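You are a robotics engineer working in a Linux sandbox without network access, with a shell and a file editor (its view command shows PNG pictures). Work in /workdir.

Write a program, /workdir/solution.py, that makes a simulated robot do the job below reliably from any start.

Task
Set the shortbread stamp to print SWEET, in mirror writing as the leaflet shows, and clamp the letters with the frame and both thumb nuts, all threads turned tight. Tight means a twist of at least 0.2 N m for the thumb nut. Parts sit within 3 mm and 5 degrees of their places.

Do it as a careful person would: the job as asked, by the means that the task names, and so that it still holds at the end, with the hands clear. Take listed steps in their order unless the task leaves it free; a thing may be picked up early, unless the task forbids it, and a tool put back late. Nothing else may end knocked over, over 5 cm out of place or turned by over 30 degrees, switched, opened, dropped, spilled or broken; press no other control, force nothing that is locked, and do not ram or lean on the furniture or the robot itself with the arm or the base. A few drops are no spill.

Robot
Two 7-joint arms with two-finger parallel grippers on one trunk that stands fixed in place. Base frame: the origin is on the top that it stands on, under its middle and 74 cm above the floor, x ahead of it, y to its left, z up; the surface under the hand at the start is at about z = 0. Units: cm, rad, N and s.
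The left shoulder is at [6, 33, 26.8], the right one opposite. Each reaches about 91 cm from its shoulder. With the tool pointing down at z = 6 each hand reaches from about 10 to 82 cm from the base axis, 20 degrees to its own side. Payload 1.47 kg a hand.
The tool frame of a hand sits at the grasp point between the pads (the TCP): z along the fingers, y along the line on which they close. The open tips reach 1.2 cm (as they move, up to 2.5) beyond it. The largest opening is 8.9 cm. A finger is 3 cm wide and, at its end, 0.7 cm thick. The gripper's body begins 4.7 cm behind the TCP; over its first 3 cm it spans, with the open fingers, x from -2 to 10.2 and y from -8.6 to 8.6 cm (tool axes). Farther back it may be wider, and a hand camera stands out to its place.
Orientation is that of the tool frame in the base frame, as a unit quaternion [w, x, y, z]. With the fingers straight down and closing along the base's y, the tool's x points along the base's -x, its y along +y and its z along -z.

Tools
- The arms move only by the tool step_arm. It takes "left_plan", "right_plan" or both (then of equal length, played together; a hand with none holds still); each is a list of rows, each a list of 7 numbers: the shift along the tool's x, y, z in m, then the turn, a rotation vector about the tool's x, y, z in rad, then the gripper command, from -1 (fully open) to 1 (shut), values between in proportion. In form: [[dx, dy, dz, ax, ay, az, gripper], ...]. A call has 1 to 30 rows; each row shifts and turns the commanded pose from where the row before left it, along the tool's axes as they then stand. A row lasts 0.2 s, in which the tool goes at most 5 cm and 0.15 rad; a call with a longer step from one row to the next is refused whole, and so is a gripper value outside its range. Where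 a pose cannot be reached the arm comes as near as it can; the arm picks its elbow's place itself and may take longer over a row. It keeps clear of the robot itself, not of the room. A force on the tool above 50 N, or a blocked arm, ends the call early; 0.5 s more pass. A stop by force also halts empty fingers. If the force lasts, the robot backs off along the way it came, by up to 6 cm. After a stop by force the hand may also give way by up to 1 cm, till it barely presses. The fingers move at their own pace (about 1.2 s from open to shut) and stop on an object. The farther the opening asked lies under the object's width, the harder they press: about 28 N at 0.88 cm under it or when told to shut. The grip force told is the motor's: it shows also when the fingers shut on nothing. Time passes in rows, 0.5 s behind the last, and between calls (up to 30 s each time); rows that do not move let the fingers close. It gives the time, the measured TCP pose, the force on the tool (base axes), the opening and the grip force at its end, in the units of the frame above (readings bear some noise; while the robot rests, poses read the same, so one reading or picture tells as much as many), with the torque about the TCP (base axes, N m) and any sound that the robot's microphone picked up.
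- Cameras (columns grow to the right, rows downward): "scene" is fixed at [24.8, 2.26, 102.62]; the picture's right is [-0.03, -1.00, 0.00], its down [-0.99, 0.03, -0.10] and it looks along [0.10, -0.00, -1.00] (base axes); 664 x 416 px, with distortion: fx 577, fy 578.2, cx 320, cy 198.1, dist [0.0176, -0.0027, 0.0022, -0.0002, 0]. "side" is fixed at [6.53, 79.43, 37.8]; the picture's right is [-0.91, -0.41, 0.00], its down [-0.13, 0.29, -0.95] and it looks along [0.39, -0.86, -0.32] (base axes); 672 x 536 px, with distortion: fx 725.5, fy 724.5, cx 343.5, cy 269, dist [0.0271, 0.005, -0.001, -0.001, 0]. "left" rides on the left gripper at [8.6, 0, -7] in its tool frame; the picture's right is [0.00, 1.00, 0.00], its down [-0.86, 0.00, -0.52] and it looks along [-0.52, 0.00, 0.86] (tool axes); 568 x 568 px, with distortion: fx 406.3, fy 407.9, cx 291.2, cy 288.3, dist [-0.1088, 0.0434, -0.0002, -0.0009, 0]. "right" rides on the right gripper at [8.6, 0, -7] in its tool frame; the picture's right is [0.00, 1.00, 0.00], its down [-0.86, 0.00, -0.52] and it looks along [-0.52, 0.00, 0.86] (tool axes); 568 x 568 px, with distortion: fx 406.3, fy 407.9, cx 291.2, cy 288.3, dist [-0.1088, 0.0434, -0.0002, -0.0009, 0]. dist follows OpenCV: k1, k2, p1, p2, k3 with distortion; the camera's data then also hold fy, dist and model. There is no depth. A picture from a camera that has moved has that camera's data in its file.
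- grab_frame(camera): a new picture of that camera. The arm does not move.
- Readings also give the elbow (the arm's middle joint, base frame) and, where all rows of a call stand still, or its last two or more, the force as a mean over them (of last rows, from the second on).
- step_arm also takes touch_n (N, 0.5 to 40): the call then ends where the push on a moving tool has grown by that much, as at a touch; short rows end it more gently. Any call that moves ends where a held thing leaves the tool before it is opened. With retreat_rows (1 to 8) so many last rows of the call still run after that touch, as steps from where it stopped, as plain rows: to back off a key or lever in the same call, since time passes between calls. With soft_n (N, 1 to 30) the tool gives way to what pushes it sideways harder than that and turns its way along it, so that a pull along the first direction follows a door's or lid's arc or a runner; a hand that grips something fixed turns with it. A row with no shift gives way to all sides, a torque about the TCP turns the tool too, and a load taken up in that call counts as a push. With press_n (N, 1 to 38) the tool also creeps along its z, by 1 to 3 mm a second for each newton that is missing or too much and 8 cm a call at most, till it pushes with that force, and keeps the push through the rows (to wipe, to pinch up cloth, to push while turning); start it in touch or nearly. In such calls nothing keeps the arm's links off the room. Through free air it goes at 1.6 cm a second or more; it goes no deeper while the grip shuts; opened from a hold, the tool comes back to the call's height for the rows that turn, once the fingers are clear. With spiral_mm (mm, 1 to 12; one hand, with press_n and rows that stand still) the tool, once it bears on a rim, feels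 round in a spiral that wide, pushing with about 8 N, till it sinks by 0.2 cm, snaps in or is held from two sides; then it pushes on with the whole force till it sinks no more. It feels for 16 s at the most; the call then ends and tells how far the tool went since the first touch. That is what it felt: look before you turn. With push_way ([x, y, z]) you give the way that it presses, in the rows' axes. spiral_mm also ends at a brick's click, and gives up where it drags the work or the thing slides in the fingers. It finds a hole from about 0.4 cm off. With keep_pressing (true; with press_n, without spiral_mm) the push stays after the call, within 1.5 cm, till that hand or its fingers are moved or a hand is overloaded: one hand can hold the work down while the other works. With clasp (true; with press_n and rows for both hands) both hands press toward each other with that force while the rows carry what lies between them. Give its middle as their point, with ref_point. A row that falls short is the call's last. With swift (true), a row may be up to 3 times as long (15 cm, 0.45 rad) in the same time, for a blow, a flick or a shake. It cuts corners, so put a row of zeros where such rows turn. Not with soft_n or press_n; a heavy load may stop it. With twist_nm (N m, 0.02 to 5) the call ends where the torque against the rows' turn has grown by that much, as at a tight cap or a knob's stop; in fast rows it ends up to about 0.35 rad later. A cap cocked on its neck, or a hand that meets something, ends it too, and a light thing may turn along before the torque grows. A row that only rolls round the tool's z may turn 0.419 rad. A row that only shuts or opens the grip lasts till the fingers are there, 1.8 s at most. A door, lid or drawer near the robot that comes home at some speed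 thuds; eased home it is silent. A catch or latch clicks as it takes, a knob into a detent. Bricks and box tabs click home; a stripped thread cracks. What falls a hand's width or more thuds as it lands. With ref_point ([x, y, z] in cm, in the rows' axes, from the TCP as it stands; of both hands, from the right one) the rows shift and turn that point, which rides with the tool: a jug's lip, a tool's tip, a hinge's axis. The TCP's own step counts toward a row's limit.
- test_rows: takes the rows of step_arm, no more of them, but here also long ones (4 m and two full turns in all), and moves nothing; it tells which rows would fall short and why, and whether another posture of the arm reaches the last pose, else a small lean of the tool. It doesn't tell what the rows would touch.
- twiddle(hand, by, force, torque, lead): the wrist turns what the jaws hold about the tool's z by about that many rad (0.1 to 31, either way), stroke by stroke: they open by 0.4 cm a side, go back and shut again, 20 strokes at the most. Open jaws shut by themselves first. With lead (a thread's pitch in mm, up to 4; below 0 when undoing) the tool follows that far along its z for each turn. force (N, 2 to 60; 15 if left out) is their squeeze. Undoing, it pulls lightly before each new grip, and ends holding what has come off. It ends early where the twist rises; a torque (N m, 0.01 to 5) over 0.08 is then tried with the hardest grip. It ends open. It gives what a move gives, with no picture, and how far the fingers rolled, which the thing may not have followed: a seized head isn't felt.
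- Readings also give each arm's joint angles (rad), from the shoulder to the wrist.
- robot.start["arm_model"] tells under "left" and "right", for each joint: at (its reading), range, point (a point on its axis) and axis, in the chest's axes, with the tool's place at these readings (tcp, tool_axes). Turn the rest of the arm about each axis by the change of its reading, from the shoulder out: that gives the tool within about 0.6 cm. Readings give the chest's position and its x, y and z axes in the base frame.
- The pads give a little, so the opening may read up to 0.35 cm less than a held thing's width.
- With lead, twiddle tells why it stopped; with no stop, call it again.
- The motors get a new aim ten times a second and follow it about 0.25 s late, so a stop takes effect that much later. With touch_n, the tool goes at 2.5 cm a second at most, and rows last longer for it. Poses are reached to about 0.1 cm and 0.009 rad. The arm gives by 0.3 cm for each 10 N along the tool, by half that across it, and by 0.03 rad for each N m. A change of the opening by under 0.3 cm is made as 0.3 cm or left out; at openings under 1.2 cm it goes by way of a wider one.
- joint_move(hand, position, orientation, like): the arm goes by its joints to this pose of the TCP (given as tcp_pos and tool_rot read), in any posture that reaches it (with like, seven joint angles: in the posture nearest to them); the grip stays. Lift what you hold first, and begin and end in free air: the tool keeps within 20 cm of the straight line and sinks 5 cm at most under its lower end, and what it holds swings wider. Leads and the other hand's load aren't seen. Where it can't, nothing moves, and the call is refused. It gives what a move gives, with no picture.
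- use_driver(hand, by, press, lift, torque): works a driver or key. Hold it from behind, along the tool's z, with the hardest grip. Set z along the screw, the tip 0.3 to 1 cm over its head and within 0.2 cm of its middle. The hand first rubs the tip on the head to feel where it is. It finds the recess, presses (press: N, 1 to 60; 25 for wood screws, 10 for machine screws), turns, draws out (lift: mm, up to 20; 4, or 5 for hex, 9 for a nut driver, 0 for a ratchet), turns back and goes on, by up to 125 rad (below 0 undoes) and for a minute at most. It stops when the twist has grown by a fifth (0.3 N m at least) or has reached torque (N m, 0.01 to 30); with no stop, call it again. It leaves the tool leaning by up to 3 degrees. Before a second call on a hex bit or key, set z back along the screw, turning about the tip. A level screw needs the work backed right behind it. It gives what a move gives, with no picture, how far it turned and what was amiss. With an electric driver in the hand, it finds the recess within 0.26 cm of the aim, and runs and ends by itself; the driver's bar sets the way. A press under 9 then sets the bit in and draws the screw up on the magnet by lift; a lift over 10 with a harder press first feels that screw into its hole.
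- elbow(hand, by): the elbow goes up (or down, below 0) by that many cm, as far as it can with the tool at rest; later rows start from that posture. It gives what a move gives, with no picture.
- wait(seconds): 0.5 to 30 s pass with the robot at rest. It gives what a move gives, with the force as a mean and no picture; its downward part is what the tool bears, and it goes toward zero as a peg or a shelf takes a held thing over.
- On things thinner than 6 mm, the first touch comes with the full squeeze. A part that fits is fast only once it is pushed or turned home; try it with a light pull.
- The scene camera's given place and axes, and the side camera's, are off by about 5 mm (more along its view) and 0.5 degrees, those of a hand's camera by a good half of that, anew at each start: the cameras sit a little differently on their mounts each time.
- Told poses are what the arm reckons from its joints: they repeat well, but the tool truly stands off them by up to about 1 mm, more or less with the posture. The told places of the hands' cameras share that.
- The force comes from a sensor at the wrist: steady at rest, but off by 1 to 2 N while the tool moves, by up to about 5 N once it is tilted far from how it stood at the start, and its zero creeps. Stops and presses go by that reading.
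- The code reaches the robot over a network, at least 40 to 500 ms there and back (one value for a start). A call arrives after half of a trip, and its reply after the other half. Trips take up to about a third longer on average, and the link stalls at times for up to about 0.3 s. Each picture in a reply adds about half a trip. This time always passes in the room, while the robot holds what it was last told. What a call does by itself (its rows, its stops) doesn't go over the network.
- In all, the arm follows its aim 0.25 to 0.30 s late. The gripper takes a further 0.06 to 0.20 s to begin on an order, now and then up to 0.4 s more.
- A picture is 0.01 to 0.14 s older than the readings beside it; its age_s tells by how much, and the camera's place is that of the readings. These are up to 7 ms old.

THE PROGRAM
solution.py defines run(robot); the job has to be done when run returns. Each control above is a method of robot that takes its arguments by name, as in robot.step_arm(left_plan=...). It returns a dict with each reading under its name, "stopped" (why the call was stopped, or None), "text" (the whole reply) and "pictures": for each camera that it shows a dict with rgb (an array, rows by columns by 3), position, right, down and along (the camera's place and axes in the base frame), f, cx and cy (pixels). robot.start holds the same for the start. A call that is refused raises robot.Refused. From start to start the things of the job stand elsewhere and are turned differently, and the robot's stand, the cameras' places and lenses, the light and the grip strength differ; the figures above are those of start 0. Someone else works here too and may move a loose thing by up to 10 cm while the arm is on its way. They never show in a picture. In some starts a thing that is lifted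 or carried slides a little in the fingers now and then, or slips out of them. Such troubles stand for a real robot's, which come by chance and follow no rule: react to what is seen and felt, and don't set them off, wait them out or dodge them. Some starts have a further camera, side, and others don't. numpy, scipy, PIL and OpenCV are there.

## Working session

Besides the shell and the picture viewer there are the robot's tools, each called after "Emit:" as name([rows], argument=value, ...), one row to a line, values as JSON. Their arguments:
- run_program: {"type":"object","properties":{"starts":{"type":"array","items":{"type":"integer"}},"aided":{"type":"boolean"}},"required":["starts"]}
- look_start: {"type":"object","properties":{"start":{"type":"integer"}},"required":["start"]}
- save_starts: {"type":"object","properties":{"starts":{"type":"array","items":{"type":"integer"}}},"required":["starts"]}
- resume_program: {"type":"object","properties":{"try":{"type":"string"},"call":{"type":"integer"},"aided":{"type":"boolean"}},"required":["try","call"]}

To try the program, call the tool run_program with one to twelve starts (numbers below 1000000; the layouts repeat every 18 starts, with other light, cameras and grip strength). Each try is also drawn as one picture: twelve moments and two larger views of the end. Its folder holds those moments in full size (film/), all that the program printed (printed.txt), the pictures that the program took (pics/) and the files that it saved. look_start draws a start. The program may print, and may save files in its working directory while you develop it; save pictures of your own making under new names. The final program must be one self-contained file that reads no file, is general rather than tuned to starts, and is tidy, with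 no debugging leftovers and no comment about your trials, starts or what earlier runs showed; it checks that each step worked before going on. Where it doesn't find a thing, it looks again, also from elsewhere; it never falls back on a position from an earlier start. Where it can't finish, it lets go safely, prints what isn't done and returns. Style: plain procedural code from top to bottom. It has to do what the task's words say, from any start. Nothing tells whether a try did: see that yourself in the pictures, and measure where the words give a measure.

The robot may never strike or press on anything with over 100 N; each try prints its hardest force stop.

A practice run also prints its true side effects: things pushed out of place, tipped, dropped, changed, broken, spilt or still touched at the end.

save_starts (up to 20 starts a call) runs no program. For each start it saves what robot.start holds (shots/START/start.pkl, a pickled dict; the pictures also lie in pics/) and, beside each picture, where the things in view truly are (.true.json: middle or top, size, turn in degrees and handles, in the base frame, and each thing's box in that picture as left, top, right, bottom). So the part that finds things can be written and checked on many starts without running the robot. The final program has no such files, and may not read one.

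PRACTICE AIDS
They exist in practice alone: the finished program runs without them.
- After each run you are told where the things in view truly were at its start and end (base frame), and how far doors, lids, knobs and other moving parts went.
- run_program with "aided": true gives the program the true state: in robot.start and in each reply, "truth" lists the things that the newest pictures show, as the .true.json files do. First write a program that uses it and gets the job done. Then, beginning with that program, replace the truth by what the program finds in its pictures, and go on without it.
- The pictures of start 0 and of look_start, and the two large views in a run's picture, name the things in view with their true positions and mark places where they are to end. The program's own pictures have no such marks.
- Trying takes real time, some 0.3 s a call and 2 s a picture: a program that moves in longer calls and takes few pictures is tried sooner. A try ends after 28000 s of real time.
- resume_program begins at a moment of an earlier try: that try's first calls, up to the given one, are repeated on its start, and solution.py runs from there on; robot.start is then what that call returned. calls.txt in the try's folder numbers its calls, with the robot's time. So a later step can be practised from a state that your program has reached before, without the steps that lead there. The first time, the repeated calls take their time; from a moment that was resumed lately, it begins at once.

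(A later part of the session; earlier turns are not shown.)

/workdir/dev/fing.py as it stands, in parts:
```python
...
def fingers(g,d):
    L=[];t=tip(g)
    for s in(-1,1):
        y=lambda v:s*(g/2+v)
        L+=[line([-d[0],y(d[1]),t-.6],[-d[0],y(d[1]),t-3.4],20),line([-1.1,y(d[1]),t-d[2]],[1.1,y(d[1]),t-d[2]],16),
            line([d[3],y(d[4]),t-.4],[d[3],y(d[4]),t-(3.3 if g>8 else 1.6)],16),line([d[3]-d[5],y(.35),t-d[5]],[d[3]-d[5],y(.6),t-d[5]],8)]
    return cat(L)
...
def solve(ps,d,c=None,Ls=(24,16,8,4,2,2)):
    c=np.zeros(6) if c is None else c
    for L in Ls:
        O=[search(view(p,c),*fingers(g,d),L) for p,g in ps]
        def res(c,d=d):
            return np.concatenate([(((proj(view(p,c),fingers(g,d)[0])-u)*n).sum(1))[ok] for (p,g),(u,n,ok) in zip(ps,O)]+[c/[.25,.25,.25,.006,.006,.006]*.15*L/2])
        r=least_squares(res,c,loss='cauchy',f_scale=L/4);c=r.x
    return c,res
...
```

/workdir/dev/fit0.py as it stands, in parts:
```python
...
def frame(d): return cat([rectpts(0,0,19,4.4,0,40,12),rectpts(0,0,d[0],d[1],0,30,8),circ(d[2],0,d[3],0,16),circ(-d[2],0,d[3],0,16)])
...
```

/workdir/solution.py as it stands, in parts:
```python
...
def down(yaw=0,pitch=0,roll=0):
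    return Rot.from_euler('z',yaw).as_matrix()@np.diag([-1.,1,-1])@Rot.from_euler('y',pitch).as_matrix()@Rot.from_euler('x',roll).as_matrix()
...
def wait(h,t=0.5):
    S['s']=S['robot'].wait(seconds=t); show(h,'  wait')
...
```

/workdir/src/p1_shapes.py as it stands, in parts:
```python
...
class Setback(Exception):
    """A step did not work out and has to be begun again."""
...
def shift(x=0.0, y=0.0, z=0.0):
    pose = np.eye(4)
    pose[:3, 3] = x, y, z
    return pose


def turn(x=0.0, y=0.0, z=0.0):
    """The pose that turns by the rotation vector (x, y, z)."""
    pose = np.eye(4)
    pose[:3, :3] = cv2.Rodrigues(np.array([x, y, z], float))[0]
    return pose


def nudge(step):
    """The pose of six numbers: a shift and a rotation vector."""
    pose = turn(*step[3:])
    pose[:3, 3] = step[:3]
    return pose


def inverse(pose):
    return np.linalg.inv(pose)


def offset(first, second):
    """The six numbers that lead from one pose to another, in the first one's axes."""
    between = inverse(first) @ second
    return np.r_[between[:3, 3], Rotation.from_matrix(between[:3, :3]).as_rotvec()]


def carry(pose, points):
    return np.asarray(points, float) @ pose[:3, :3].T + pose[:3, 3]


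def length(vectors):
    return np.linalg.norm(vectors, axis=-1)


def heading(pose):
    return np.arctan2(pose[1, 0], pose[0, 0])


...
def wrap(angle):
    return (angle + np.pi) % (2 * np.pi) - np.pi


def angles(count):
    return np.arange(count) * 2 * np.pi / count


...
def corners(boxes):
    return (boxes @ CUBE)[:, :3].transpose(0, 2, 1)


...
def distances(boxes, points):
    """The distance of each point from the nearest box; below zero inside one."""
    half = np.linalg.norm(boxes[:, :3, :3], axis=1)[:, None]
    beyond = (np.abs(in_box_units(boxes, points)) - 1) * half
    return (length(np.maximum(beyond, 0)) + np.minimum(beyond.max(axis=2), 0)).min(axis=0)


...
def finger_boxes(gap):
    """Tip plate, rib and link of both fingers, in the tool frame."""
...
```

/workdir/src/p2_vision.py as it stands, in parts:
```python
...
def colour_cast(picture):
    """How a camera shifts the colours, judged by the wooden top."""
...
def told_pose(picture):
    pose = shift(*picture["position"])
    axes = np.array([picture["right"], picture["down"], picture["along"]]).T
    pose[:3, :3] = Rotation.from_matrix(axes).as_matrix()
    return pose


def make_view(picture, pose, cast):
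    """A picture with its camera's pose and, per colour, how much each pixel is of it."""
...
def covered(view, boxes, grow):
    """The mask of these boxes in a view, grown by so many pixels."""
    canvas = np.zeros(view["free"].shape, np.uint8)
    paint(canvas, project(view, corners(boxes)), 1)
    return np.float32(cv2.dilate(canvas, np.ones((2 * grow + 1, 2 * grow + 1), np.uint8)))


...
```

View /workdir/dev/m1.png

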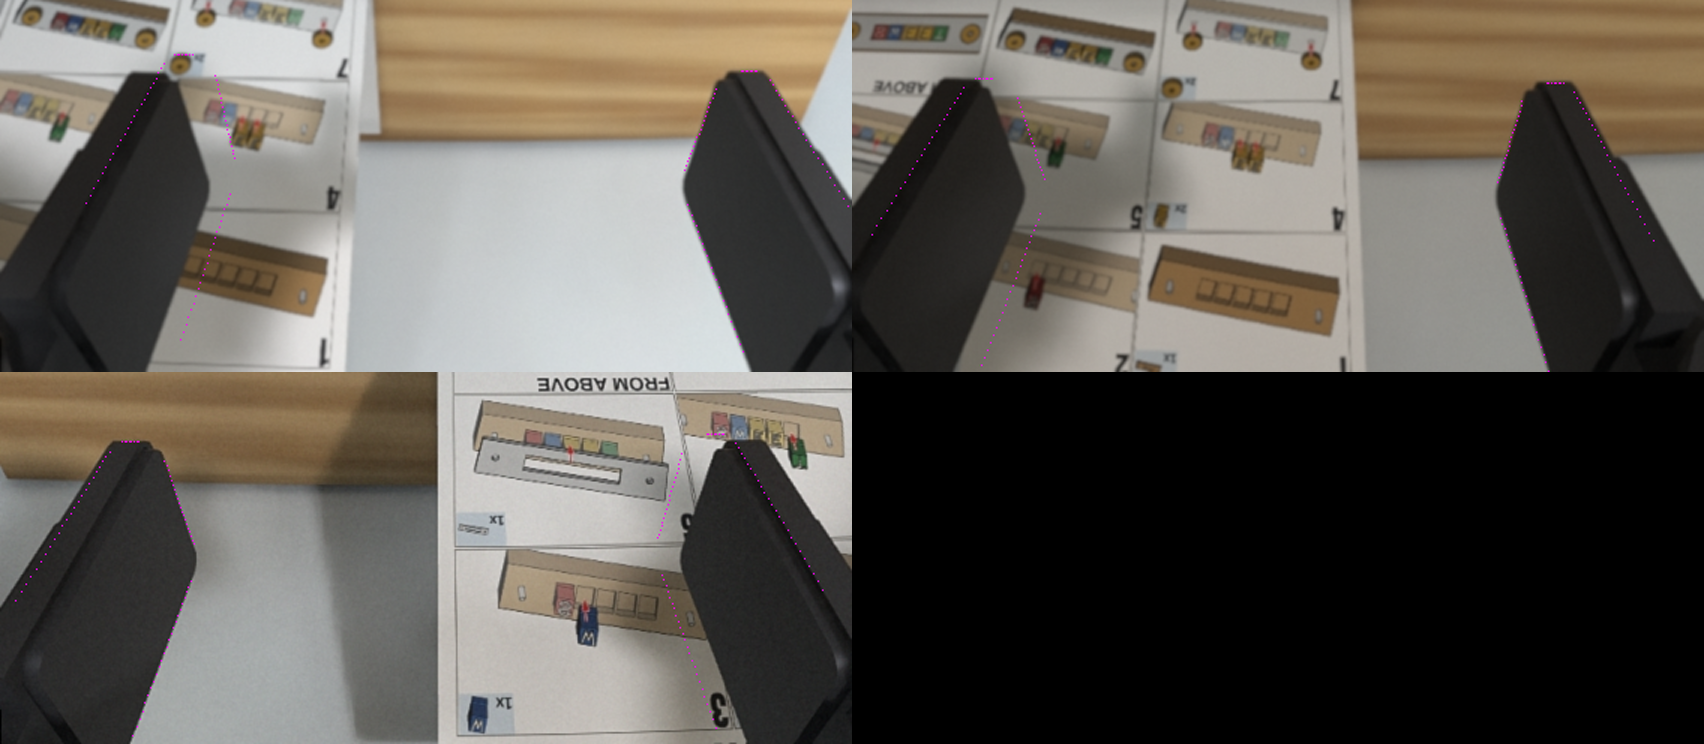

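```bash
cd /workdir/src && cat > p3_motion.py <<'E'


# ------------------------------------------------------- reach and clearance

# The hand behind its fingers as balls (x, y, z, radius) in the tool frame.
HAND_BALLS = np.array([(0, -3, -7.3, 3.0), (0, 3, -7.3, 3.0), (0, -2, -11, 3.8), (0, 2, -11, 3.8),
                       (0, 0, -15, 4.7), (0, 0, -19, 5.5), (0, 0, -25, 5.5), (9.4, 0, -8.4, 2.4),
                       (6, 0, -11, 1.2), (-4.4, -1.2, -10.2, 2.5), (-4.4, 1.2, -10.2, 2.5)])
CUBE_EDGES = np.array([[*np.roll((share, a, b), roll), 1.0] for share in np.linspace(-1, 1, 9)
                       for a in (-1, 1) for b in (-1, 1) for roll in range(3)]).T
TABLE = np.array([box(300, 300, (-50, 0))])


def hand_down(x, y, z, yaw, pitch=0.0):
    """A tool pose with the fingers down; at yaw 0 the camera is on the robot's side.

    A positive pitch swings the fingers toward the camera's side.
    """
    return shift(x, y, z) @ turn(z=yaw) @ FINGERS_DOWN @ turn(y=pitch)


def arm_chain(hand, joints):
    """The tool's pose and each joint's point and axis at these joint angles."""
    model, chain = NOW["arms"][hand], NOW["chest"]
    points, axes = [], []
    for point, axis, angle in zip(model["point"], model["axis"], joints - np.array(model["at"])):
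        points.append(carry(chain, point))
        axes.append(chain[:3, :3] @ axis)
        link = turn(*np.multiply(axis, angle))
        link[:3, 3] = point - link[:3, :3] @ point
        chain = chain @ link
    tool = shift(*model["tcp"])
    tool[:3, :3] = np.transpose(model["tool_axes"])
    return chain @ tool, np.array(points), np.array(axes)


def shoulder(hand):
    return carry(NOW["chest"], NOW["arms"][hand]["point"][0])


def posture(hand, goal):
    """Joint angles, elbow up, that put the tool at a pose; None if it is out of easy reach."""
    limits = np.array(NOW["arms"][hand]["range"]) + (0.08, -0.08)
    out = goal[:3, 3] - shoulder(hand)
    joints = np.array([np.arctan2(out[1], out[0]) * NOW["arms"][hand]["axis"][0][2],
                       0, 0, 2.2, 0, 0.94, 0])
    tool, _, axes = arm_chain(hand, joints)
    joints[6] = wrap(heading(goal) - heading(tool)) * np.sign(axes[6, 2])
    for _ in range(25):
        tool, points, axes = arm_chain(hand, joints)
        error = np.r_[(goal - tool)[:3, 3] / 30, tool[:3, :3] @ offset(tool, goal)[3:]]
        if length(error) < 1e-3:
            return joints if joints[3] > 0.7 and joints[5] > 0.25 else None
        jacobian = np.vstack([np.cross(axes, tool[:3, 3] - points).T / 30, axes.T])
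        jacobian[:, 2] = 0
        step = jacobian.T @ np.linalg.solve(jacobian @ jacobian.T + 1e-4 * np.eye(6), error)
        joints += step / max(1, np.abs(step).max() / 0.4)
        joints = np.r_[np.clip(joints, *limits.T)[:6], wrap(joints[6])]
    return None


def solid_boxes(thing):
    """A thing's boxes in the base frame, with a tile's letter as one box."""
    boxes = BOXES[thing["kind"]]
    if thing["kind"] in STROKES:
        boxes = np.array([*boxes[:2], box(0.6, 0.7, (BODY_TOP, TILE_HALF))])
    return thing["pose"] @ boxes


def edge_points(boxes):
    return (boxes @ CUBE_EDGES)[:, :3].transpose(0, 2, 1).reshape(-1, 3)


def space_between(boxes, things):
    """The least distance between some boxes and any of these things, up to 6 cm."""
    points = edge_points(boxes)
    least = 6.0
    for thing in things:
        others = solid_boxes(thing)
        near = distances(others, points).min()
        if near < 6:
            least = min(least, near, distances(boxes, edge_points(others)).min())
    return least


def furniture():
    """The boxes of what stands high behind the board."""
    return NOW["board"] @ np.vstack([LEAFLET, WALL])


def ground():
    return np.vstack([TABLE, NOW["board"] @ BOXES["board"]])


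def arm_space(hand, joints):
    """How far the arm and the hand's body stay from everything, less what is wanted."""
    tool, points, _ = arm_chain(hand, joints)
    forearm = np.linspace(points[5], points[3], 6)
    centres = np.vstack([carry(tool, HAND_BALLS[:, :3]), forearm])
    radii = np.r_[HAND_BALLS[:, 3], np.full(len(forearm), 6.5)]
    low = np.vstack([ground()] + [solid_boxes(thing) for thing in NOW["things"]])
    return min((distances(low, centres) - radii).min() - 0.7,
               (distances(furniture(), centres) - radii).min() - 1.0)


def finger_space(tool, gap, but=()):
    """How far the fingers stay from all things but some; the ground may come very near."""
    boxes = tool @ finger_boxes(gap)
    points = edge_points(boxes)
    beside = np.vstack([points + (0.2 * np.cos(a), 0.2 * np.sin(a), 0) for a in angles(4)])
    if distances(ground(), beside[beside[:, 2] < points[:, 2].min() + 2.5]).min() < 0.1:
        return -1.0
    return min(space_between(boxes, all_but(*but)), distances(furniture(), points).min() - 0.5)


def feasible(hand, tool):
    joints = posture(hand, tool)
    return joints is not None and arm_space(hand, joints) > 0


def all_but(*some):
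    return [thing for thing in NOW["things"] if not any(thing is one for one in some)]


def things_of(kind):
    return [thing for thing in NOW["things"] if thing["kind"] == kind]


# -------------------------------------------------------------------- moving

WIDEST = 8.88


def reading(hand, name):
    return np.array(NOW["reply"][f"{hand}_{name}"])


def tool_pose(hand):
    w, x, y, z = reading(hand, "tool_rot")
    pose = shift(*reading(hand, "tcp_pos"))
    pose[:3, :3] = Rotation.from_quat((x, y, z, w)).as_matrix()
    return pose


def settle():
    NOW["reply"] = NOW["robot"].wait(seconds=0.5)


def glide(hand, goal, stride=1.5, **options):
    """Move the tool straight to a pose, stride cm a row. Tells whether it got there."""
    start = NOW["aim"][hand]
    way = offset(start, goal)
    count = int(max(1, np.ceil(length(way[:3]) / stride), np.ceil(length(way[3:]) / 0.12)))
    path = [start @ nudge(way * index / count) for index in range(count + 1)]
    order = 1 - 2 * NOW["gap"][hand] / WIDEST
    rows = [[*(offset(a, b) * (0.01, 0.01, 0.01, 1, 1, 1)).tolist(), float(order)]
            for a, b in zip(path, path[1:])]
    for first in range(0, count, 30):
        NOW["reply"] = NOW["robot"].step_arm(**{f"{hand}_plan": rows[first:first + 30]}, **options)
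        NOW["aim"][hand] = path[min(first + 30, count)]
        if NOW["reply"]["stopped"] or "out of reach" in NOW["reply"]["text"]:
            NOW["aim"][hand] = tool_pose(hand)
            return False
    return True


def grip(hand, gap):
    """Open or shut the fingers; gives the opening that they came to."""
    NOW["gap"][hand] = float(np.clip(gap, 0, WIDEST))
    glide(hand, NOW["aim"][hand])
    return float(reading(hand, "finger_gap"))


def upward(tool):
    """The way out from between things: up, but in the plane of the fingers."""
    way = (0, 0, 1) - tool[2, 1] * tool[:3, 1]
    return way / length(way)


def raised(tool, by):
    return shift(*by * upward(tool)) @ tool


def load_boxes(hand, tool):
    """The boxes of the fingers and of what they hold, with the tool at a pose."""
    boxes = finger_boxes(max(NOW["gap"][hand], float(reading(hand, "finger_gap"))))
    held = NOW["held"][hand]
    return tool @ (boxes if held is None else np.vstack([boxes, solid_boxes(held)]))


def swing(hand, goal, joints):
    """Go to a pose by the joints. Tells whether the arm got there."""
    x, y, z, w = Rotation.from_matrix(goal[:3, :3]).as_quat().tolist()
    like = np.clip(joints, *np.transpose(NOW["arms"][hand]["range"]))
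    try:
        NOW["reply"] = NOW["robot"].joint_move(hand=hand, position=goal[:3, 3].tolist(),
                                               orientation=[w, x, y, z], like=like.tolist())
    except NOW["robot"].Refused:
        return False
    miss = offset(goal, tool_pose(hand))
    there = length(miss[:3]) < 0.3 and length(miss[3:]) < 0.02
    NOW["aim"][hand] = goal if there else tool_pose(hand)
    return there


def swing_is_clear(hand, first, last):
    """Whether arm, fingers and load pass over everything between two postures."""
    low = np.vstack([ground()] + [solid_boxes(thing) for thing in NOW["things"]])
    for joints in np.linspace(first, last, 3 + int(np.abs(last - first).max() / 0.12)):
        points = edge_points(load_boxes(hand, arm_chain(hand, joints)[0]))
        if (arm_space(hand, joints) < 0 or distances(furniture(), points).min() < 1.0
                or distances(low, points).min() < 0.9 or points[:, 2].min() < 5.5):
            return False
    return True


def travel(hand, goal):
    """Bring the tool to a pose: up, across by the joints, and down."""
    start = NOW["aim"][hand]
    way = offset(start, goal)
    if length((goal - start)[:2, 3]) > 2.5 or length(way[3:]) > 0.3:
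        for level in (6.5, 8, 10, 13, 17, 22, 28):
            ends = [raised(end, max(0, level - corners(load_boxes(hand, end))[..., 2].min()))
                    for end in (start, goal)]
            first, last = (posture(hand, end) for end in ends)
            if last is None:
                continue
            if first is None:
                first = reading(hand, "joint angles")
            wrist = reading(hand, "joint angles")[6]
            first[6] = wrist + wrap(first[6] - wrist)
            if not swing_is_clear(hand, first, last):
                continue
            if ends[0][2, 3] > NOW["aim"][hand][2, 3] + 0.05:
                glide(hand, ends[0])
            if swing(hand, ends[1], last) or swing(hand, ends[1], last):
                break
        else:
            raise Setback(f"the {hand} hand finds no free way")
    if not np.allclose(NOW["aim"][hand], goal, atol=0.004) and not glide(hand, goal, touch_n=8):
        raise Setback(f"the {hand} hand was stopped on its way")


def park(hand):
    """Put a hand out of the other's way, beside its own shoulder."""
    x, y, _ = shoulder(hand)
    travel(hand, hand_down(x + 20, y + 19 * np.sign(y), 28, 1.2 * np.sign(y), 0.3))


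def look(hand):
    """A view from a hand's camera, taken at rest."""
    settle()
    picture = NOW["robot"].grab_frame(camera=hand)["pictures"][hand]
    return hand_view(hand, picture)


def hand_view(hand, picture):
    """The view of a hand's picture; the picture's axes tell the tool's turn most finely."""
    tool = told_pose(picture) @ inverse(NOW["told mount"][hand])
    tool[:3, 3] = reading(hand, "tcp_pos")
    view = make_view(picture, tool @ NOW["mount"][hand], NOW["cast"][hand])
    view["tool"] = tool
    view["free"] = 1 - covered(view, tool @ finger_boxes(float(reading(hand, "finger_gap"))), 2)
    return view
E
cat > ../dev/dbg.py <<'E'


# ---- development only
import pickle, time
LOG = []
_hand_view = hand_view
def hand_view(hand, picture):
    v = _hand_view(hand, picture)
    LOG.append(dict(hand=hand, picture=picture, reply={k: x for k, x in NOW["reply"].items() if k != "pictures"}, truth=NOW.get("truth")))
    v["index"] = len(LOG) - 1
    return v
class Spy:
    def __init__(s, r): s.r = r; s.start = r.start; s.Refused = r.Refused
    def __getattr__(s, name):
        def call(**kw):
            try: out = getattr(s.r, name)(**kw)
            except s.Refused as e:
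                print("   REFUSED", name, e); raise
            if out.get("truth"): NOW["truth"] = out["truth"]
            extra = [l for l in out["text"].split("\n") if not l.startswith(("clock", "left_", "right_", "chest", "left joints", "right joints", "taken"))]
            if extra: print("   >", out.get("clock"), name, " | ".join(extra).replace("the force on the tool changed by as much as was asked; the commanded pose now lies on the row's line, as far along as the tool got", "touch")[:400])
            return out
        return call
def dump():
    pickle.dump(dict(log=LOG, now={k: v for k, v in NOW.items() if k not in ("robot", "reply")}), open("log.pkl", "wb"))
E
cd /workdir && cat src/p1*.py src/p2*.py src/p3*.py dev/dbg.py - > solution.py <<'E'

def run(robot):
    robot=Spy(robot); s=robot.start
    chest=shift(*s['chest position']); chest[:3,:3]=np.transpose(s['chest axes'])
    NOW.update(robot=robot,reply=s,arms=s['arm_model'],chest=chest,things=[],held=dict.fromkeys(HANDS),gap=dict.fromkeys(HANDS,WIDEST))
    NOW['aim']={h:tool_pose(h) for h in HANDS}
    NOW['told mount']={h:inverse(tool_pose(h))@told_pose(s['pictures'][h]) for h in HANDS}; NOW['mount']=NOW['told mount']
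    NOW['cast']={h:colour_cast(s['pictures'][h]) for h in HANDS}
    b=[t for t in s['truth'] if 'board' in t['name']][0]
    NOW['board']=shift(*b['centre'][:2],.8)@turn(z=np.radians(b['yaw']))
    for h in HANDS:
        park(h); grip(h,3.6); look(h); grip(h,WIDEST); look(h)
    NOW['scene']=robot.grab_frame(camera='scene')['pictures']['scene']; NOW['start']=s
    for h in HANDS:
        for x in (-44,-24,-4,16,36):
            p=carry(NOW['board'],(x,-1.5,0))
            if (p[1]>0)==(h=='left'):
                travel(h,hand_down(p[0],p[1],30,0,0.4)); look(h)
        park(h)
    dump()
E
```

```text
(no output)
```

Emit:
run_program(starts=[360,361,363,367,369,370,371,373,374,375,376,377], aided=true)

```text
start 360: the program ran to its end; ended at 63 s after 32 calls; force stops 0; side effects: none; picture: runs/007_start360/film.png
truly, at the start (base frame, cm): stamp block middle [47.1, -1.6, 2.8], turned -97.0 degrees; red letter tile middle [32.5, 11.2, 1.4], turned -153.0 degrees; blue letter tile middle [45.6, 14.6, 2.2], turned -26.0 degrees; yellow letter tile middle [42.7, 34.6, 1.4], turned 113.0 degrees; yellow letter tile middle [38.6, 22.3, 2.2], turned -153.0 degrees; green letter tile middle [35.1, 11.6, 0.8], turned -12.0 degrees; letter frame middle [50.0, -22.4, 2.3], turned -90.0 degrees; thumb nut middle [42.0, -22.8, 1.4], turned 29.0 degrees; thumb nut middle [35.9, -30.9, 0.6], turned -123.0 degrees; purple letter tile middle [49.7, 22.6, 2.2], turned 0.0 degrees; stamp leaflet middle [63.4, -0.9, 13.3], turned -90.0 degrees; teal work board middle [45.7, -0.9, 1.0], turned -90.0 degrees; orange letter tile middle [41.2, 28.1, 2.2], turned -90.0 degrees
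truly, at the end (base frame, cm): stamp block middle [47.1, -1.6, 2.8], turned -97.0 degrees; red letter tile middle [32.5, 11.2, 1.4], turned -153.0 degrees; blue letter tile middle [45.6, 14.6, 2.2], turned -26.0 degrees; yellow letter tile middle [42.7, 34.6, 1.4], turned 113.0 degrees; yellow letter tile middle [38.6, 22.3, 2.2], turned -153.0 degrees; green letter tile middle [35.1, 11.6, 0.8], turned -12.0 degrees; letter frame middle [50.0, -22.4, 2.3], turned -90.0 degrees; thumb nut middle [42.0, -22.8, 1.4], turned 29.0 degrees; thumb nut middle [35.9, -30.9, 0.6], turned -123.0 degrees; orange letter tile middle [41.2, 28.1, 2.2], turned -90.0 degrees

start 361: the program ran to its end; ended at 61 s after 32 calls; force stops 0; side effects: none; picture: runs/007_start361/film.png
truly, at the start (base frame, cm): stamp block middle [39.7, 13.3, 2.8], turned 74.0 degrees; red letter tile middle [50.4, 51.3, 2.2], turned 115.0 degrees; blue letter tile middle [32.9, 38.0, 1.4], turned -158.0 degrees; yellow letter tile middle [31.1, 22.5, 1.4], turned 31.0 degrees; yellow letter tile middle [39.4, 45.5, 2.2], turned 120.0 degrees; green letter tile middle [40.9, 60.7, 1.4], turned -83.0 degrees; letter frame middle [49.5, -1.5, 2.3], turned -90.0 degrees; thumb nut middle [48.6, 16.1, 1.4], turned 20.0 degrees; thumb nut middle [42.1, -0.5, 1.4], turned 143.0 degrees; purple letter tile middle [49.3, 43.5, 2.2], turned 0.0 degrees; orange letter tile middle [40.8, 49.0, 2.2], turned -90.0 degrees; stamp leaflet middle [62.9, 20.0, 13.3], turned -90.0 degrees; teal work board middle [45.3, 20.0, 1.0], turned -90.0 degrees
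truly, at the end (base frame, cm): stamp block middle [39.7, 13.3, 2.8], turned 74.0 degrees; red letter tile middle [50.4, 51.3, 2.2], turned 115.0 degrees; blue letter tile middle [32.9, 38.0, 1.4], turned -158.0 degrees; yellow letter tile middle [31.1, 22.5, 1.4], turned 31.0 degrees; yellow letter tile middle [39.4, 45.5, 2.2], turned 120.0 degrees; green letter tile middle [40.9, 60.7, 1.4], turned -83.0 degrees; letter frame middle [49.5, -1.5, 2.3], turned -90.0 degrees; thumb nut middle [48.6, 16.1, 1.4], turned 20.0 degrees; thumb nut middle [42.1, -0.5, 1.4], turned 143.0 degrees; orange letter tile middle [40.8, 49.0, 2.2], turned -90.0 degrees; purple letter tile middle [49.3, 43.5, 2.2], turned 0.0 degrees

start 363: the program ran to its end; ended at 67 s after 32 calls; force stops 0; side effects: none; picture: runs/007_start363/film.png
truly, at the start (base frame, cm): stamp block middle [36.7, 7.4, 2.7], turned -41.0 degrees; red letter tile middle [41.8, 18.3, 2.2], turned 11.0 degrees; blue letter tile middle [39.0, 48.0, 1.4], turned -118.0 degrees; yellow letter tile middle [48.9, 56.3, 1.4], turned 13.0 degrees; yellow letter tile middle [32.0, 39.4, 1.4], turned -72.0 degrees; green letter tile middle [32.9, 33.7, 1.4], turned -40.0 degrees; letter frame middle [49.6, -8.5, 2.3], turned -91.0 degrees; thumb nut middle [49.0, 12.7, 1.4], turned -135.0 degrees; thumb nut middle [36.1, -15.6, 1.0], turned -172.0 degrees; orange letter tile middle [41.5, 42.1, 2.2], turned -91.0 degrees; purple letter tile middle [49.9, 36.5, 2.2], turned -1.0 degrees; stamp leaflet middle [63.2, 12.8, 13.3], turned -91.0 degrees; teal work board middle [45.6, 13.1, 1.0], turned -91.0 degrees
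truly, at the end (base frame, cm): stamp block middle [36.7, 7.4, 2.7], turned -41.0 degrees; red letter tile middle [41.8, 18.3, 2.2], turned 11.0 degrees; blue letter tile middle [39.0, 48.0, 1.4], turned -118.0 degrees; yellow letter tile middle [48.9, 56.3, 1.4], turned 13.0 degrees; yellow letter tile middle [32.0, 39.4, 1.4], turned -72.0 degrees; green letter tile middle [32.9, 33.7, 1.4], turned -40.0 degrees; letter frame middle [49.6, -8.5, 2.3], turned -91.0 degrees; thumb nut middle [49.0, 12.7, 1.4], turned -135.0 degrees; thumb nut middle [36.1, -15.6, 1.0], turned -172.0 degrees; orange letter tile middle [41.5, 42.1, 2.2], turned -91.0 degrees; purple letter tile middle [49.9, 36.5, 2.2], turned -1.0 degrees

start 367: the program ran to its end; ended at 60 s after 32 calls; force stops 0; side effects: none; picture: runs/007_start367/film.png
truly, at the start (base frame, cm): stamp block middle [36.0, 15.3, 2.7], turned 27.0 degrees; red letter tile middle [30.5, 39.9, 1.4], turned 174.0 degrees; blue letter tile middle [52.7, 43.2, 2.2], turned -105.0 degrees; yellow letter tile middle [35.9, 50.7, 1.4], turned 2.0 degrees; yellow letter tile middle [47.8, 49.7, 1.4], turned 170.0 degrees; green letter tile middle [30.0, 29.3, 1.4], turned -166.0 degrees; letter frame middle [49.5, -6.5, 2.3], turned -90.0 degrees; thumb nut middle [44.4, -7.0, 1.4], turned -80.0 degrees; thumb nut middle [49.5, 11.8, 1.4], turned 137.0 degrees; orange letter tile middle [40.8, 44.0, 2.2], turned -90.0 degrees; purple letter tile middle [49.3, 38.5, 2.2], turned 0.0 degrees; stamp leaflet middle [62.9, 15.0, 13.3], turned -90.0 degrees; teal work board middle [45.3, 15.0, 1.0], turned -90.0 degrees
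truly, at the end (base frame, cm): stamp block middle [36.0, 15.3, 2.7], turned 27.0 degrees; red letter tile middle [30.5, 39.9, 1.4], turned 174.0 degrees; blue letter tile middle [52.7, 43.2, 2.2], turned -105.0 degrees; yellow letter tile middle [35.9, 50.7, 1.4], turned 2.0 degrees; yellow letter tile middle [47.8, 49.7, 1.4], turned 170.0 degrees; green letter tile middle [30.0, 29.3, 1.4], turned -166.0 degrees; letter frame middle [49.5, -6.5, 2.3], turned -90.0 degrees; thumb nut middle [44.4, -7.0, 1.4], turned -80.0 degrees; thumb nut middle [49.5, 11.8, 1.4], turned 137.0 degrees; orange letter tile middle [40.8, 44.0, 2.2], turned -90.0 degrees; purple letter tile middle [49.3, 38.5, 2.2], turned 0.0 degrees

start 369: the program ran to its end; ended at 64 s after 32 calls; force stops 0; side effects: none; picture: runs/007_start369/film.png
truly, at the start (base frame, cm): stamp block middle [37.3, 15.0, 2.8], turned -90.0 degrees; red letter tile middle [33.6, 27.7, 2.2], turned 20.0 degrees; blue letter tile middle [35.9, 47.5, 2.2], turned -16.0 degrees; yellow letter tile middle [41.5, 45.7, 2.2], turned 77.0 degrees; yellow letter tile middle [30.1, 17.6, 0.8], turned 2.0 degrees; green letter tile middle [44.3, 16.3, 2.2], turned 85.0 degrees; letter frame middle [44.5, -6.5, 2.3], turned -90.0 degrees; thumb nut middle [39.9, -19.8, 0.6], turned 17.0 degrees; thumb nut middle [33.7, -18.6, 1.1], turned -11.0 degrees; stamp leaflet middle [57.9, 15.0, 13.3], turned -90.0 degrees; orange letter tile middle [35.8, 44.0, 2.2], turned -90.0 degrees; purple letter tile middle [44.3, 38.5, 2.2], turned 0.0 degrees; teal work board middle [40.3, 15.0, 1.0], turned -90.0 degrees
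truly, at the end (base frame, cm): stamp block middle [37.3, 15.0, 2.8], turned -90.0 degrees; red letter tile middle [33.6, 27.7, 2.2], turned 20.0 degrees; blue letter tile middle [35.9, 47.5, 2.2], turned -16.0 degrees; yellow letter tile middle [41.5, 45.7, 2.2], turned 77.0 degrees; yellow letter tile middle [30.1, 17.6, 0.8], turned 2.0 degrees; green letter tile middle [44.3, 16.3, 2.2], turned 85.0 degrees; letter frame middle [44.5, -6.5, 2.3], turned -90.0 degrees; thumb nut middle [39.9, -19.8, 0.6], turned 17.0 degrees; thumb nut middle [33.7, -18.6, 1.1], turned -11.0 degrees; orange letter tile middle [35.8, 44.0, 2.2], turned -90.0 degrees; purple letter tile middle [44.3, 38.5, 2.2], turned 0.0 degrees

start 370: the program ran to its end; ended at 60 s after 32 calls; force stops 0; side effects: none; picture: runs/007_start370/film.png
truly, at the start (base frame, cm): stamp block middle [39.9, 14.7, 2.8], turned -9.0 degrees; red letter tile middle [48.6, 26.9, 2.2], turned -150.0 degrees; blue letter tile middle [45.2, 46.3, 2.2], turned 14.0 degrees; yellow letter tile middle [30.4, 28.7, 1.4], turned 57.0 degrees; yellow letter tile middle [34.1, 21.1, 0.8], turned 176.0 degrees; green letter tile middle [38.6, 54.7, 1.4], turned 2.0 degrees; letter frame middle [49.5, -1.5, 2.3], turned -90.0 degrees; thumb nut middle [42.4, -4.6, 1.4], turned 116.0 degrees; thumb nut middle [37.3, 4.7, 1.4], turned -110.0 degrees; purple letter tile middle [49.3, 43.5, 2.2], turned 0.0 degrees; orange letter tile middle [40.8, 49.0, 2.2], turned -90.0 degrees; stamp leaflet middle [62.9, 20.0, 13.3], turned -90.0 degrees; teal work board middle [45.3, 20.0, 1.0], turned -90.0 degrees
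truly, at the end (base frame, cm): stamp block middle [39.9, 14.7, 2.8], turned -9.0 degrees; red letter tile middle [48.6, 26.9, 2.2], turned -150.0 degrees; blue letter tile middle [45.2, 46.3, 2.2], turned 14.0 degrees; yellow letter tile middle [30.4, 28.7, 1.4], turned 57.0 degrees; yellow letter tile middle [34.1, 21.1, 0.8], turned 176.0 degrees; green letter tile middle [38.6, 54.7, 1.4], turned 2.0 degrees; letter frame middle [49.5, -1.5, 2.3], turned -90.0 degrees; thumb nut middle [42.4, -4.6, 1.4], turned 116.0 degrees; thumb nut middle [37.3, 4.7, 1.4], turned -110.0 degrees; orange letter tile middle [40.8, 49.0, 2.2], turned -90.0 degrees; purple letter tile middle [49.3, 43.5, 2.2], turned 0.0 degrees

start 371: the program ran to its end; ended at 50 s after 32 calls; force stops 0; side effects: none; picture: runs/007_start371/film.png
truly, at the start (base frame, cm): stamp block middle [38.3, 8.4, 2.8], turned -1.0 degrees; red letter tile middle [45.3, 23.1, 2.2], turned 58.0 degrees; blue letter tile middle [31.3, 42.1, 1.4], turned 129.0 degrees; yellow letter tile middle [57.9, 38.1, 0.8], turned 61.0 degrees; yellow letter tile middle [34.8, 22.7, 0.8], turned 142.0 degrees; green letter tile middle [30.6, 23.1, 1.4], turned -89.0 degrees; letter frame middle [49.5, -11.5, 2.3], turned -90.0 degrees; thumb nut middle [41.1, -16.4, 1.4], turned 7.0 degrees; thumb nut middle [38.4, -25.0, 0.6], turned 158.0 degrees; orange letter tile middle [40.8, 39.0, 2.2], turned -90.0 degrees; purple letter tile middle [49.3, 33.5, 2.2], turned 0.0 degrees; teal work board middle [45.3, 10.0, 1.0], turned -90.0 degrees; stamp leaflet middle [62.9, 10.0, 13.3], turned -90.0 degrees
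truly, at the end (base frame, cm): stamp block middle [38.3, 8.4, 2.8], turned -1.0 degrees; red letter tile middle [45.3, 23.1, 2.2], turned 58.0 degrees; blue letter tile middle [31.3, 42.1, 1.4], turned 129.0 degrees; yellow letter tile middle [57.9, 38.1, 0.8], turned 61.0 degrees; yellow letter tile middle [34.8, 22.7, 0.8], turned 142.0 degrees; green letter tile middle [30.6, 23.1, 1.4], turned -89.0 degrees; letter frame middle [49.5, -11.5, 2.3], turned -90.0 degrees; thumb nut middle [41.1, -16.4, 1.4], turned 7.0 degrees; thumb nut middle [38.4, -25.0, 0.6], turned 158.0 degrees; orange letter tile middle [40.8, 39.0, 2.2], turned -90.0 degrees; purple letter tile middle [49.3, 33.5, 2.2], turned 0.0 degrees

start 373: the program ran to its end; ended at 54 s after 32 calls; force stops 0; side effects: none; picture: runs/007_start373/film.png
truly, at the start (base frame, cm): stamp block middle [40.0, 11.2, 2.8], turned -172.0 degrees; red letter tile middle [36.2, 34.0, 1.4], turned 13.0 degrees; blue letter tile middle [36.2, 48.4, 1.4], turned 155.0 degrees; yellow letter tile middle [35.8, 26.8, 0.8], turned 10.0 degrees; yellow letter tile middle [30.5, 19.0, 1.4], turned -111.0 degrees; green letter tile middle [49.6, 54.2, 1.4], turned 58.0 degrees; letter frame middle [49.8, -7.3, 2.3], turned -90.0 degrees; thumb nut middle [44.7, -8.4, 1.4], turned -109.0 degrees; thumb nut middle [40.9, -0.1, 1.4], turned 100.0 degrees; stamp leaflet middle [63.2, 14.2, 13.3], turned -90.0 degrees; teal work board middle [45.6, 14.3, 1.0], turned -90.0 degrees; orange letter tile middle [41.1, 43.3, 2.2], turned -90.0 degrees; purple letter tile middle [49.6, 37.7, 2.2], turned 0.0 degrees
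truly, at the end (base frame, cm): stamp block middle [40.0, 11.2, 2.8], turned -172.0 degrees; red letter tile middle [36.2, 34.0, 1.4], turned 13.0 degrees; blue letter tile middle [36.2, 48.4, 1.4], turned 155.0 degrees; yellow letter tile middle [35.8, 26.8, 0.8], turned 10.0 degrees; yellow letter tile middle [30.5, 19.0, 1.4], turned -111.0 degrees; green letter tile middle [49.6, 54.2, 1.4], turned 58.0 degrees; letter frame middle [49.8, -7.3, 2.3], turned -90.0 degrees; thumb nut middle [44.7, -8.4, 1.4], turned -109.0 degrees; thumb nut middle [40.9, -0.1, 1.4], turned 100.0 degrees; orange letter tile middle [41.1, 43.3, 2.2], turned -90.0 degrees; purple letter tile middle [49.6, 37.7, 2.2], turned 0.0 degrees

start 374: the program ran to its end; ended at 57 s after 32 calls; force stops 0; side effects: none; picture: runs/007_start374/film.png
truly, at the start (base frame, cm): stamp block middle [30.8, 18.4, 2.5], turned -85.0 degrees; red letter tile middle [27.5, 39.1, 1.4], turned -140.0 degrees; blue letter tile middle [41.0, 50.6, 2.2], turned -132.0 degrees; yellow letter tile middle [27.4, 43.8, 1.4], turned -126.0 degrees; yellow letter tile middle [28.7, 41.4, 0.8], turned 174.0 degrees; green letter tile middle [38.7, 24.1, 2.2], turned -126.0 degrees; letter frame middle [44.5, -1.5, 2.3], turned -90.0 degrees; thumb nut middle [37.9, 13.6, 1.4], turned 129.0 degrees; thumb nut middle [39.4, 5.4, 1.4], turned -172.0 degrees; stamp leaflet middle [57.9, 20.0, 13.3], turned -90.0 degrees; teal work board middle [40.3, 20.0, 1.0], turned -90.0 degrees
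truly, at the end (base frame, cm): stamp block middle [30.8, 18.4, 2.5], turned -85.0 degrees; red letter tile middle [27.5, 39.1, 1.4], turned -140.0 degrees; blue letter tile middle [41.0, 50.6, 2.2], turned -132.0 degrees; yellow letter tile middle [27.4, 43.8, 1.4], turned -126.0 degrees; yellow letter tile middle [28.7, 41.4, 0.8], turned 174.0 degrees; green letter tile middle [38.7, 24.1, 2.2], turned -126.0 degrees; letter frame middle [44.5, -1.5, 2.3], turned -90.0 degrees; thumb nut middle [37.9, 13.6, 1.4], turned 129.0 degrees; thumb nut middle [39.4, 5.4, 1.4], turned -172.0 degrees; orange letter tile middle [35.8, 49.0, 2.2], turned -90.0 degrees; purple letter tile middle [44.3, 43.5, 2.2], turned 0.0 degrees; teal work board middle [40.3, 20.0, 1.0], turned -90.0 degrees

start 375: the program ran to its end; ended at 63 s after 32 calls; force stops 0; side effects: none; picture: runs/007_start375/film.png
truly, at the start (base frame, cm): stamp block middle [36.1, 7.9, 2.6], turned 1.0 degrees; red letter tile middle [30.8, 25.2, 1.4], turned -73.0 degrees; blue letter tile middle [43.5, 45.6, 1.4], turned -109.0 degrees; yellow letter tile middle [41.8, 19.8, 2.2], turned 19.0 degrees; yellow letter tile middle [36.2, 44.9, 1.4], turned -78.0 degrees; green letter tile middle [35.9, 19.8, 1.7], turned 53.0 degrees; letter frame middle [50.3, -13.3, 2.3], turned -89.0 degrees; thumb nut middle [43.6, -5.4, 1.4], turned 110.0 degrees; thumb nut middle [37.4, -19.0, 1.0], turned -23.0 degrees; teal work board middle [45.7, 8.1, 1.0], turned -89.0 degrees; orange letter tile middle [40.7, 37.0, 2.2], turned -89.0 degrees; purple letter tile middle [49.3, 31.7, 2.2], turned 1.0 degrees; stamp leaflet middle [63.4, 8.4, 13.3], turned -89.0 degrees
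truly, at the end (base frame, cm): stamp block middle [36.1, 7.9, 2.6], turned 1.0 degrees; red letter tile middle [30.8, 25.2, 1.4], turned -73.0 degrees; blue letter tile middle [43.5, 45.6, 1.4], turned -109.0 degrees; yellow letter tile middle [41.8, 19.8, 2.2], turned 19.0 degrees; yellow letter tile middle [36.2, 44.9, 1.4], turned -78.0 degrees; green letter tile middle [35.9, 19.8, 1.7], turned 53.0 degrees; letter frame middle [50.3, -13.3, 2.3], turned -89.0 degrees; thumb nut middle [43.6, -5.4, 1.4], turned 110.0 degrees; thumb nut middle [37.4, -19.0, 1.0], turned -23.0 degrees; orange letter tile middle [40.7, 37.0, 2.2], turned -89.0 degrees; purple letter tile middle [49.3, 31.7, 2.2], turned 1.0 degrees

start 376: the program ran to its end; ended at 53 s after 32 calls; force stops 0; side effects: none; picture: runs/007_start376/film.png
truly, at the start (base frame, cm): stamp block middle [42.3, 10.0, 2.8], turned -90.0 degrees; red letter tile middle [31.6, 16.8, 1.4], turned -51.0 degrees; blue letter tile middle [47.7, 14.1, 2.2], turned 169.0 degrees; yellow letter tile middle [35.8, 34.1, 1.4], turned -68.0 degrees; yellow letter tile middle [37.9, 44.4, 1.4], turned -172.0 degrees; green letter tile middle [32.1, 21.6, 1.4], turned -7.0 degrees; letter frame middle [49.5, -11.5, 2.3], turned -90.0 degrees; thumb nut middle [47.6, 0.7, 1.4], turned -97.0 degrees; thumb nut middle [43.3, -11.7, 1.4], turned -88.0 degrees; purple letter tile middle [49.3, 33.5, 2.2], turned 0.0 degrees; orange letter tile middle [40.8, 39.0, 2.2], turned -90.0 degrees; stamp leaflet middle [62.9, 10.0, 13.3], turned -90.0 degrees; teal work board middle [45.3, 10.0, 1.0], turned -90.0 degrees
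truly, at the end (base frame, cm): stamp block middle [42.3, 10.0, 2.8], turned -90.0 degrees; red letter tile middle [31.6, 16.8, 1.4], turned -51.0 degrees; blue letter tile middle [47.7, 14.1, 2.2], turned 169.0 degrees; yellow letter tile middle [35.8, 34.1, 1.4], turned -68.0 degrees; yellow letter tile middle [37.9, 44.4, 1.4], turned -172.0 degrees; green letter tile middle [32.1, 21.6, 1.4], turned -7.0 degrees; letter frame middle [49.5, -11.5, 2.3], turned -90.0 degrees; thumb nut middle [47.6, 0.7, 1.4], turned -97.0 degrees; thumb nut middle [43.3, -11.7, 1.4], turned -88.0 degrees; orange letter tile middle [40.8, 39.0, 2.2], turned -90.0 degrees; purple letter tile middle [49.3, 33.5, 2.2], turned 0.0 degrees

start 377: the program ran to its end; ended at 65 s after 32 calls; force stops 0; side effects: none; picture: runs/007_start377/film.png
truly, at the start (base frame, cm): stamp block middle [38.9, -19.8, 2.8], turned 22.0 degrees; red letter tile middle [50.4, -5.1, 2.2], turned -108.0 degrees; blue letter tile middle [45.9, -6.3, 2.2], turned 153.0 degrees; yellow letter tile middle [41.6, 14.9, 1.4], turned 172.0 degrees; yellow letter tile middle [46.0, -1.4, 2.2], turned 153.0 degrees; green letter tile middle [51.3, 10.2, 2.2], turned 169.0 degrees; letter frame middle [49.5, -41.5, 2.3], turned -90.0 degrees; thumb nut middle [36.0, -41.0, 0.9], turned 109.0 degrees; thumb nut middle [40.8, -53.9, 1.0], turned 17.0 degrees; purple letter tile middle [49.3, 3.5, 2.2], turned 0.0 degrees; orange letter tile middle [40.8, 9.0, 2.2], turned -90.0 degrees; stamp leaflet middle [62.9, -20.0, 13.3], turned -90.0 degrees; teal work board middle [45.3, -20.0, 1.0], turned -90.0 degrees
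truly, at the end (base frame, cm): stamp block middle [38.9, -19.8, 2.8], turned 22.0 degrees; red letter tile middle [50.4, -5.1, 2.2], turned -108.0 degrees; blue letter tile middle [45.9, -6.3, 2.2], turned 153.0 degrees; yellow letter tile middle [41.6, 14.9, 1.4], turned 172.0 degrees; yellow letter tile middle [46.0, -1.4, 2.2], turned 153.0 degrees; green letter tile middle [51.3, 10.2, 2.2], turned 169.0 degrees; letter frame middle [49.5, -41.5, 2.3], turned -90.0 degrees; thumb nut middle [36.0, -41.0, 0.9], turned 109.0 degrees; thumb nut middle [40.8, -53.9, 1.0], turned 17.0 degrees
```

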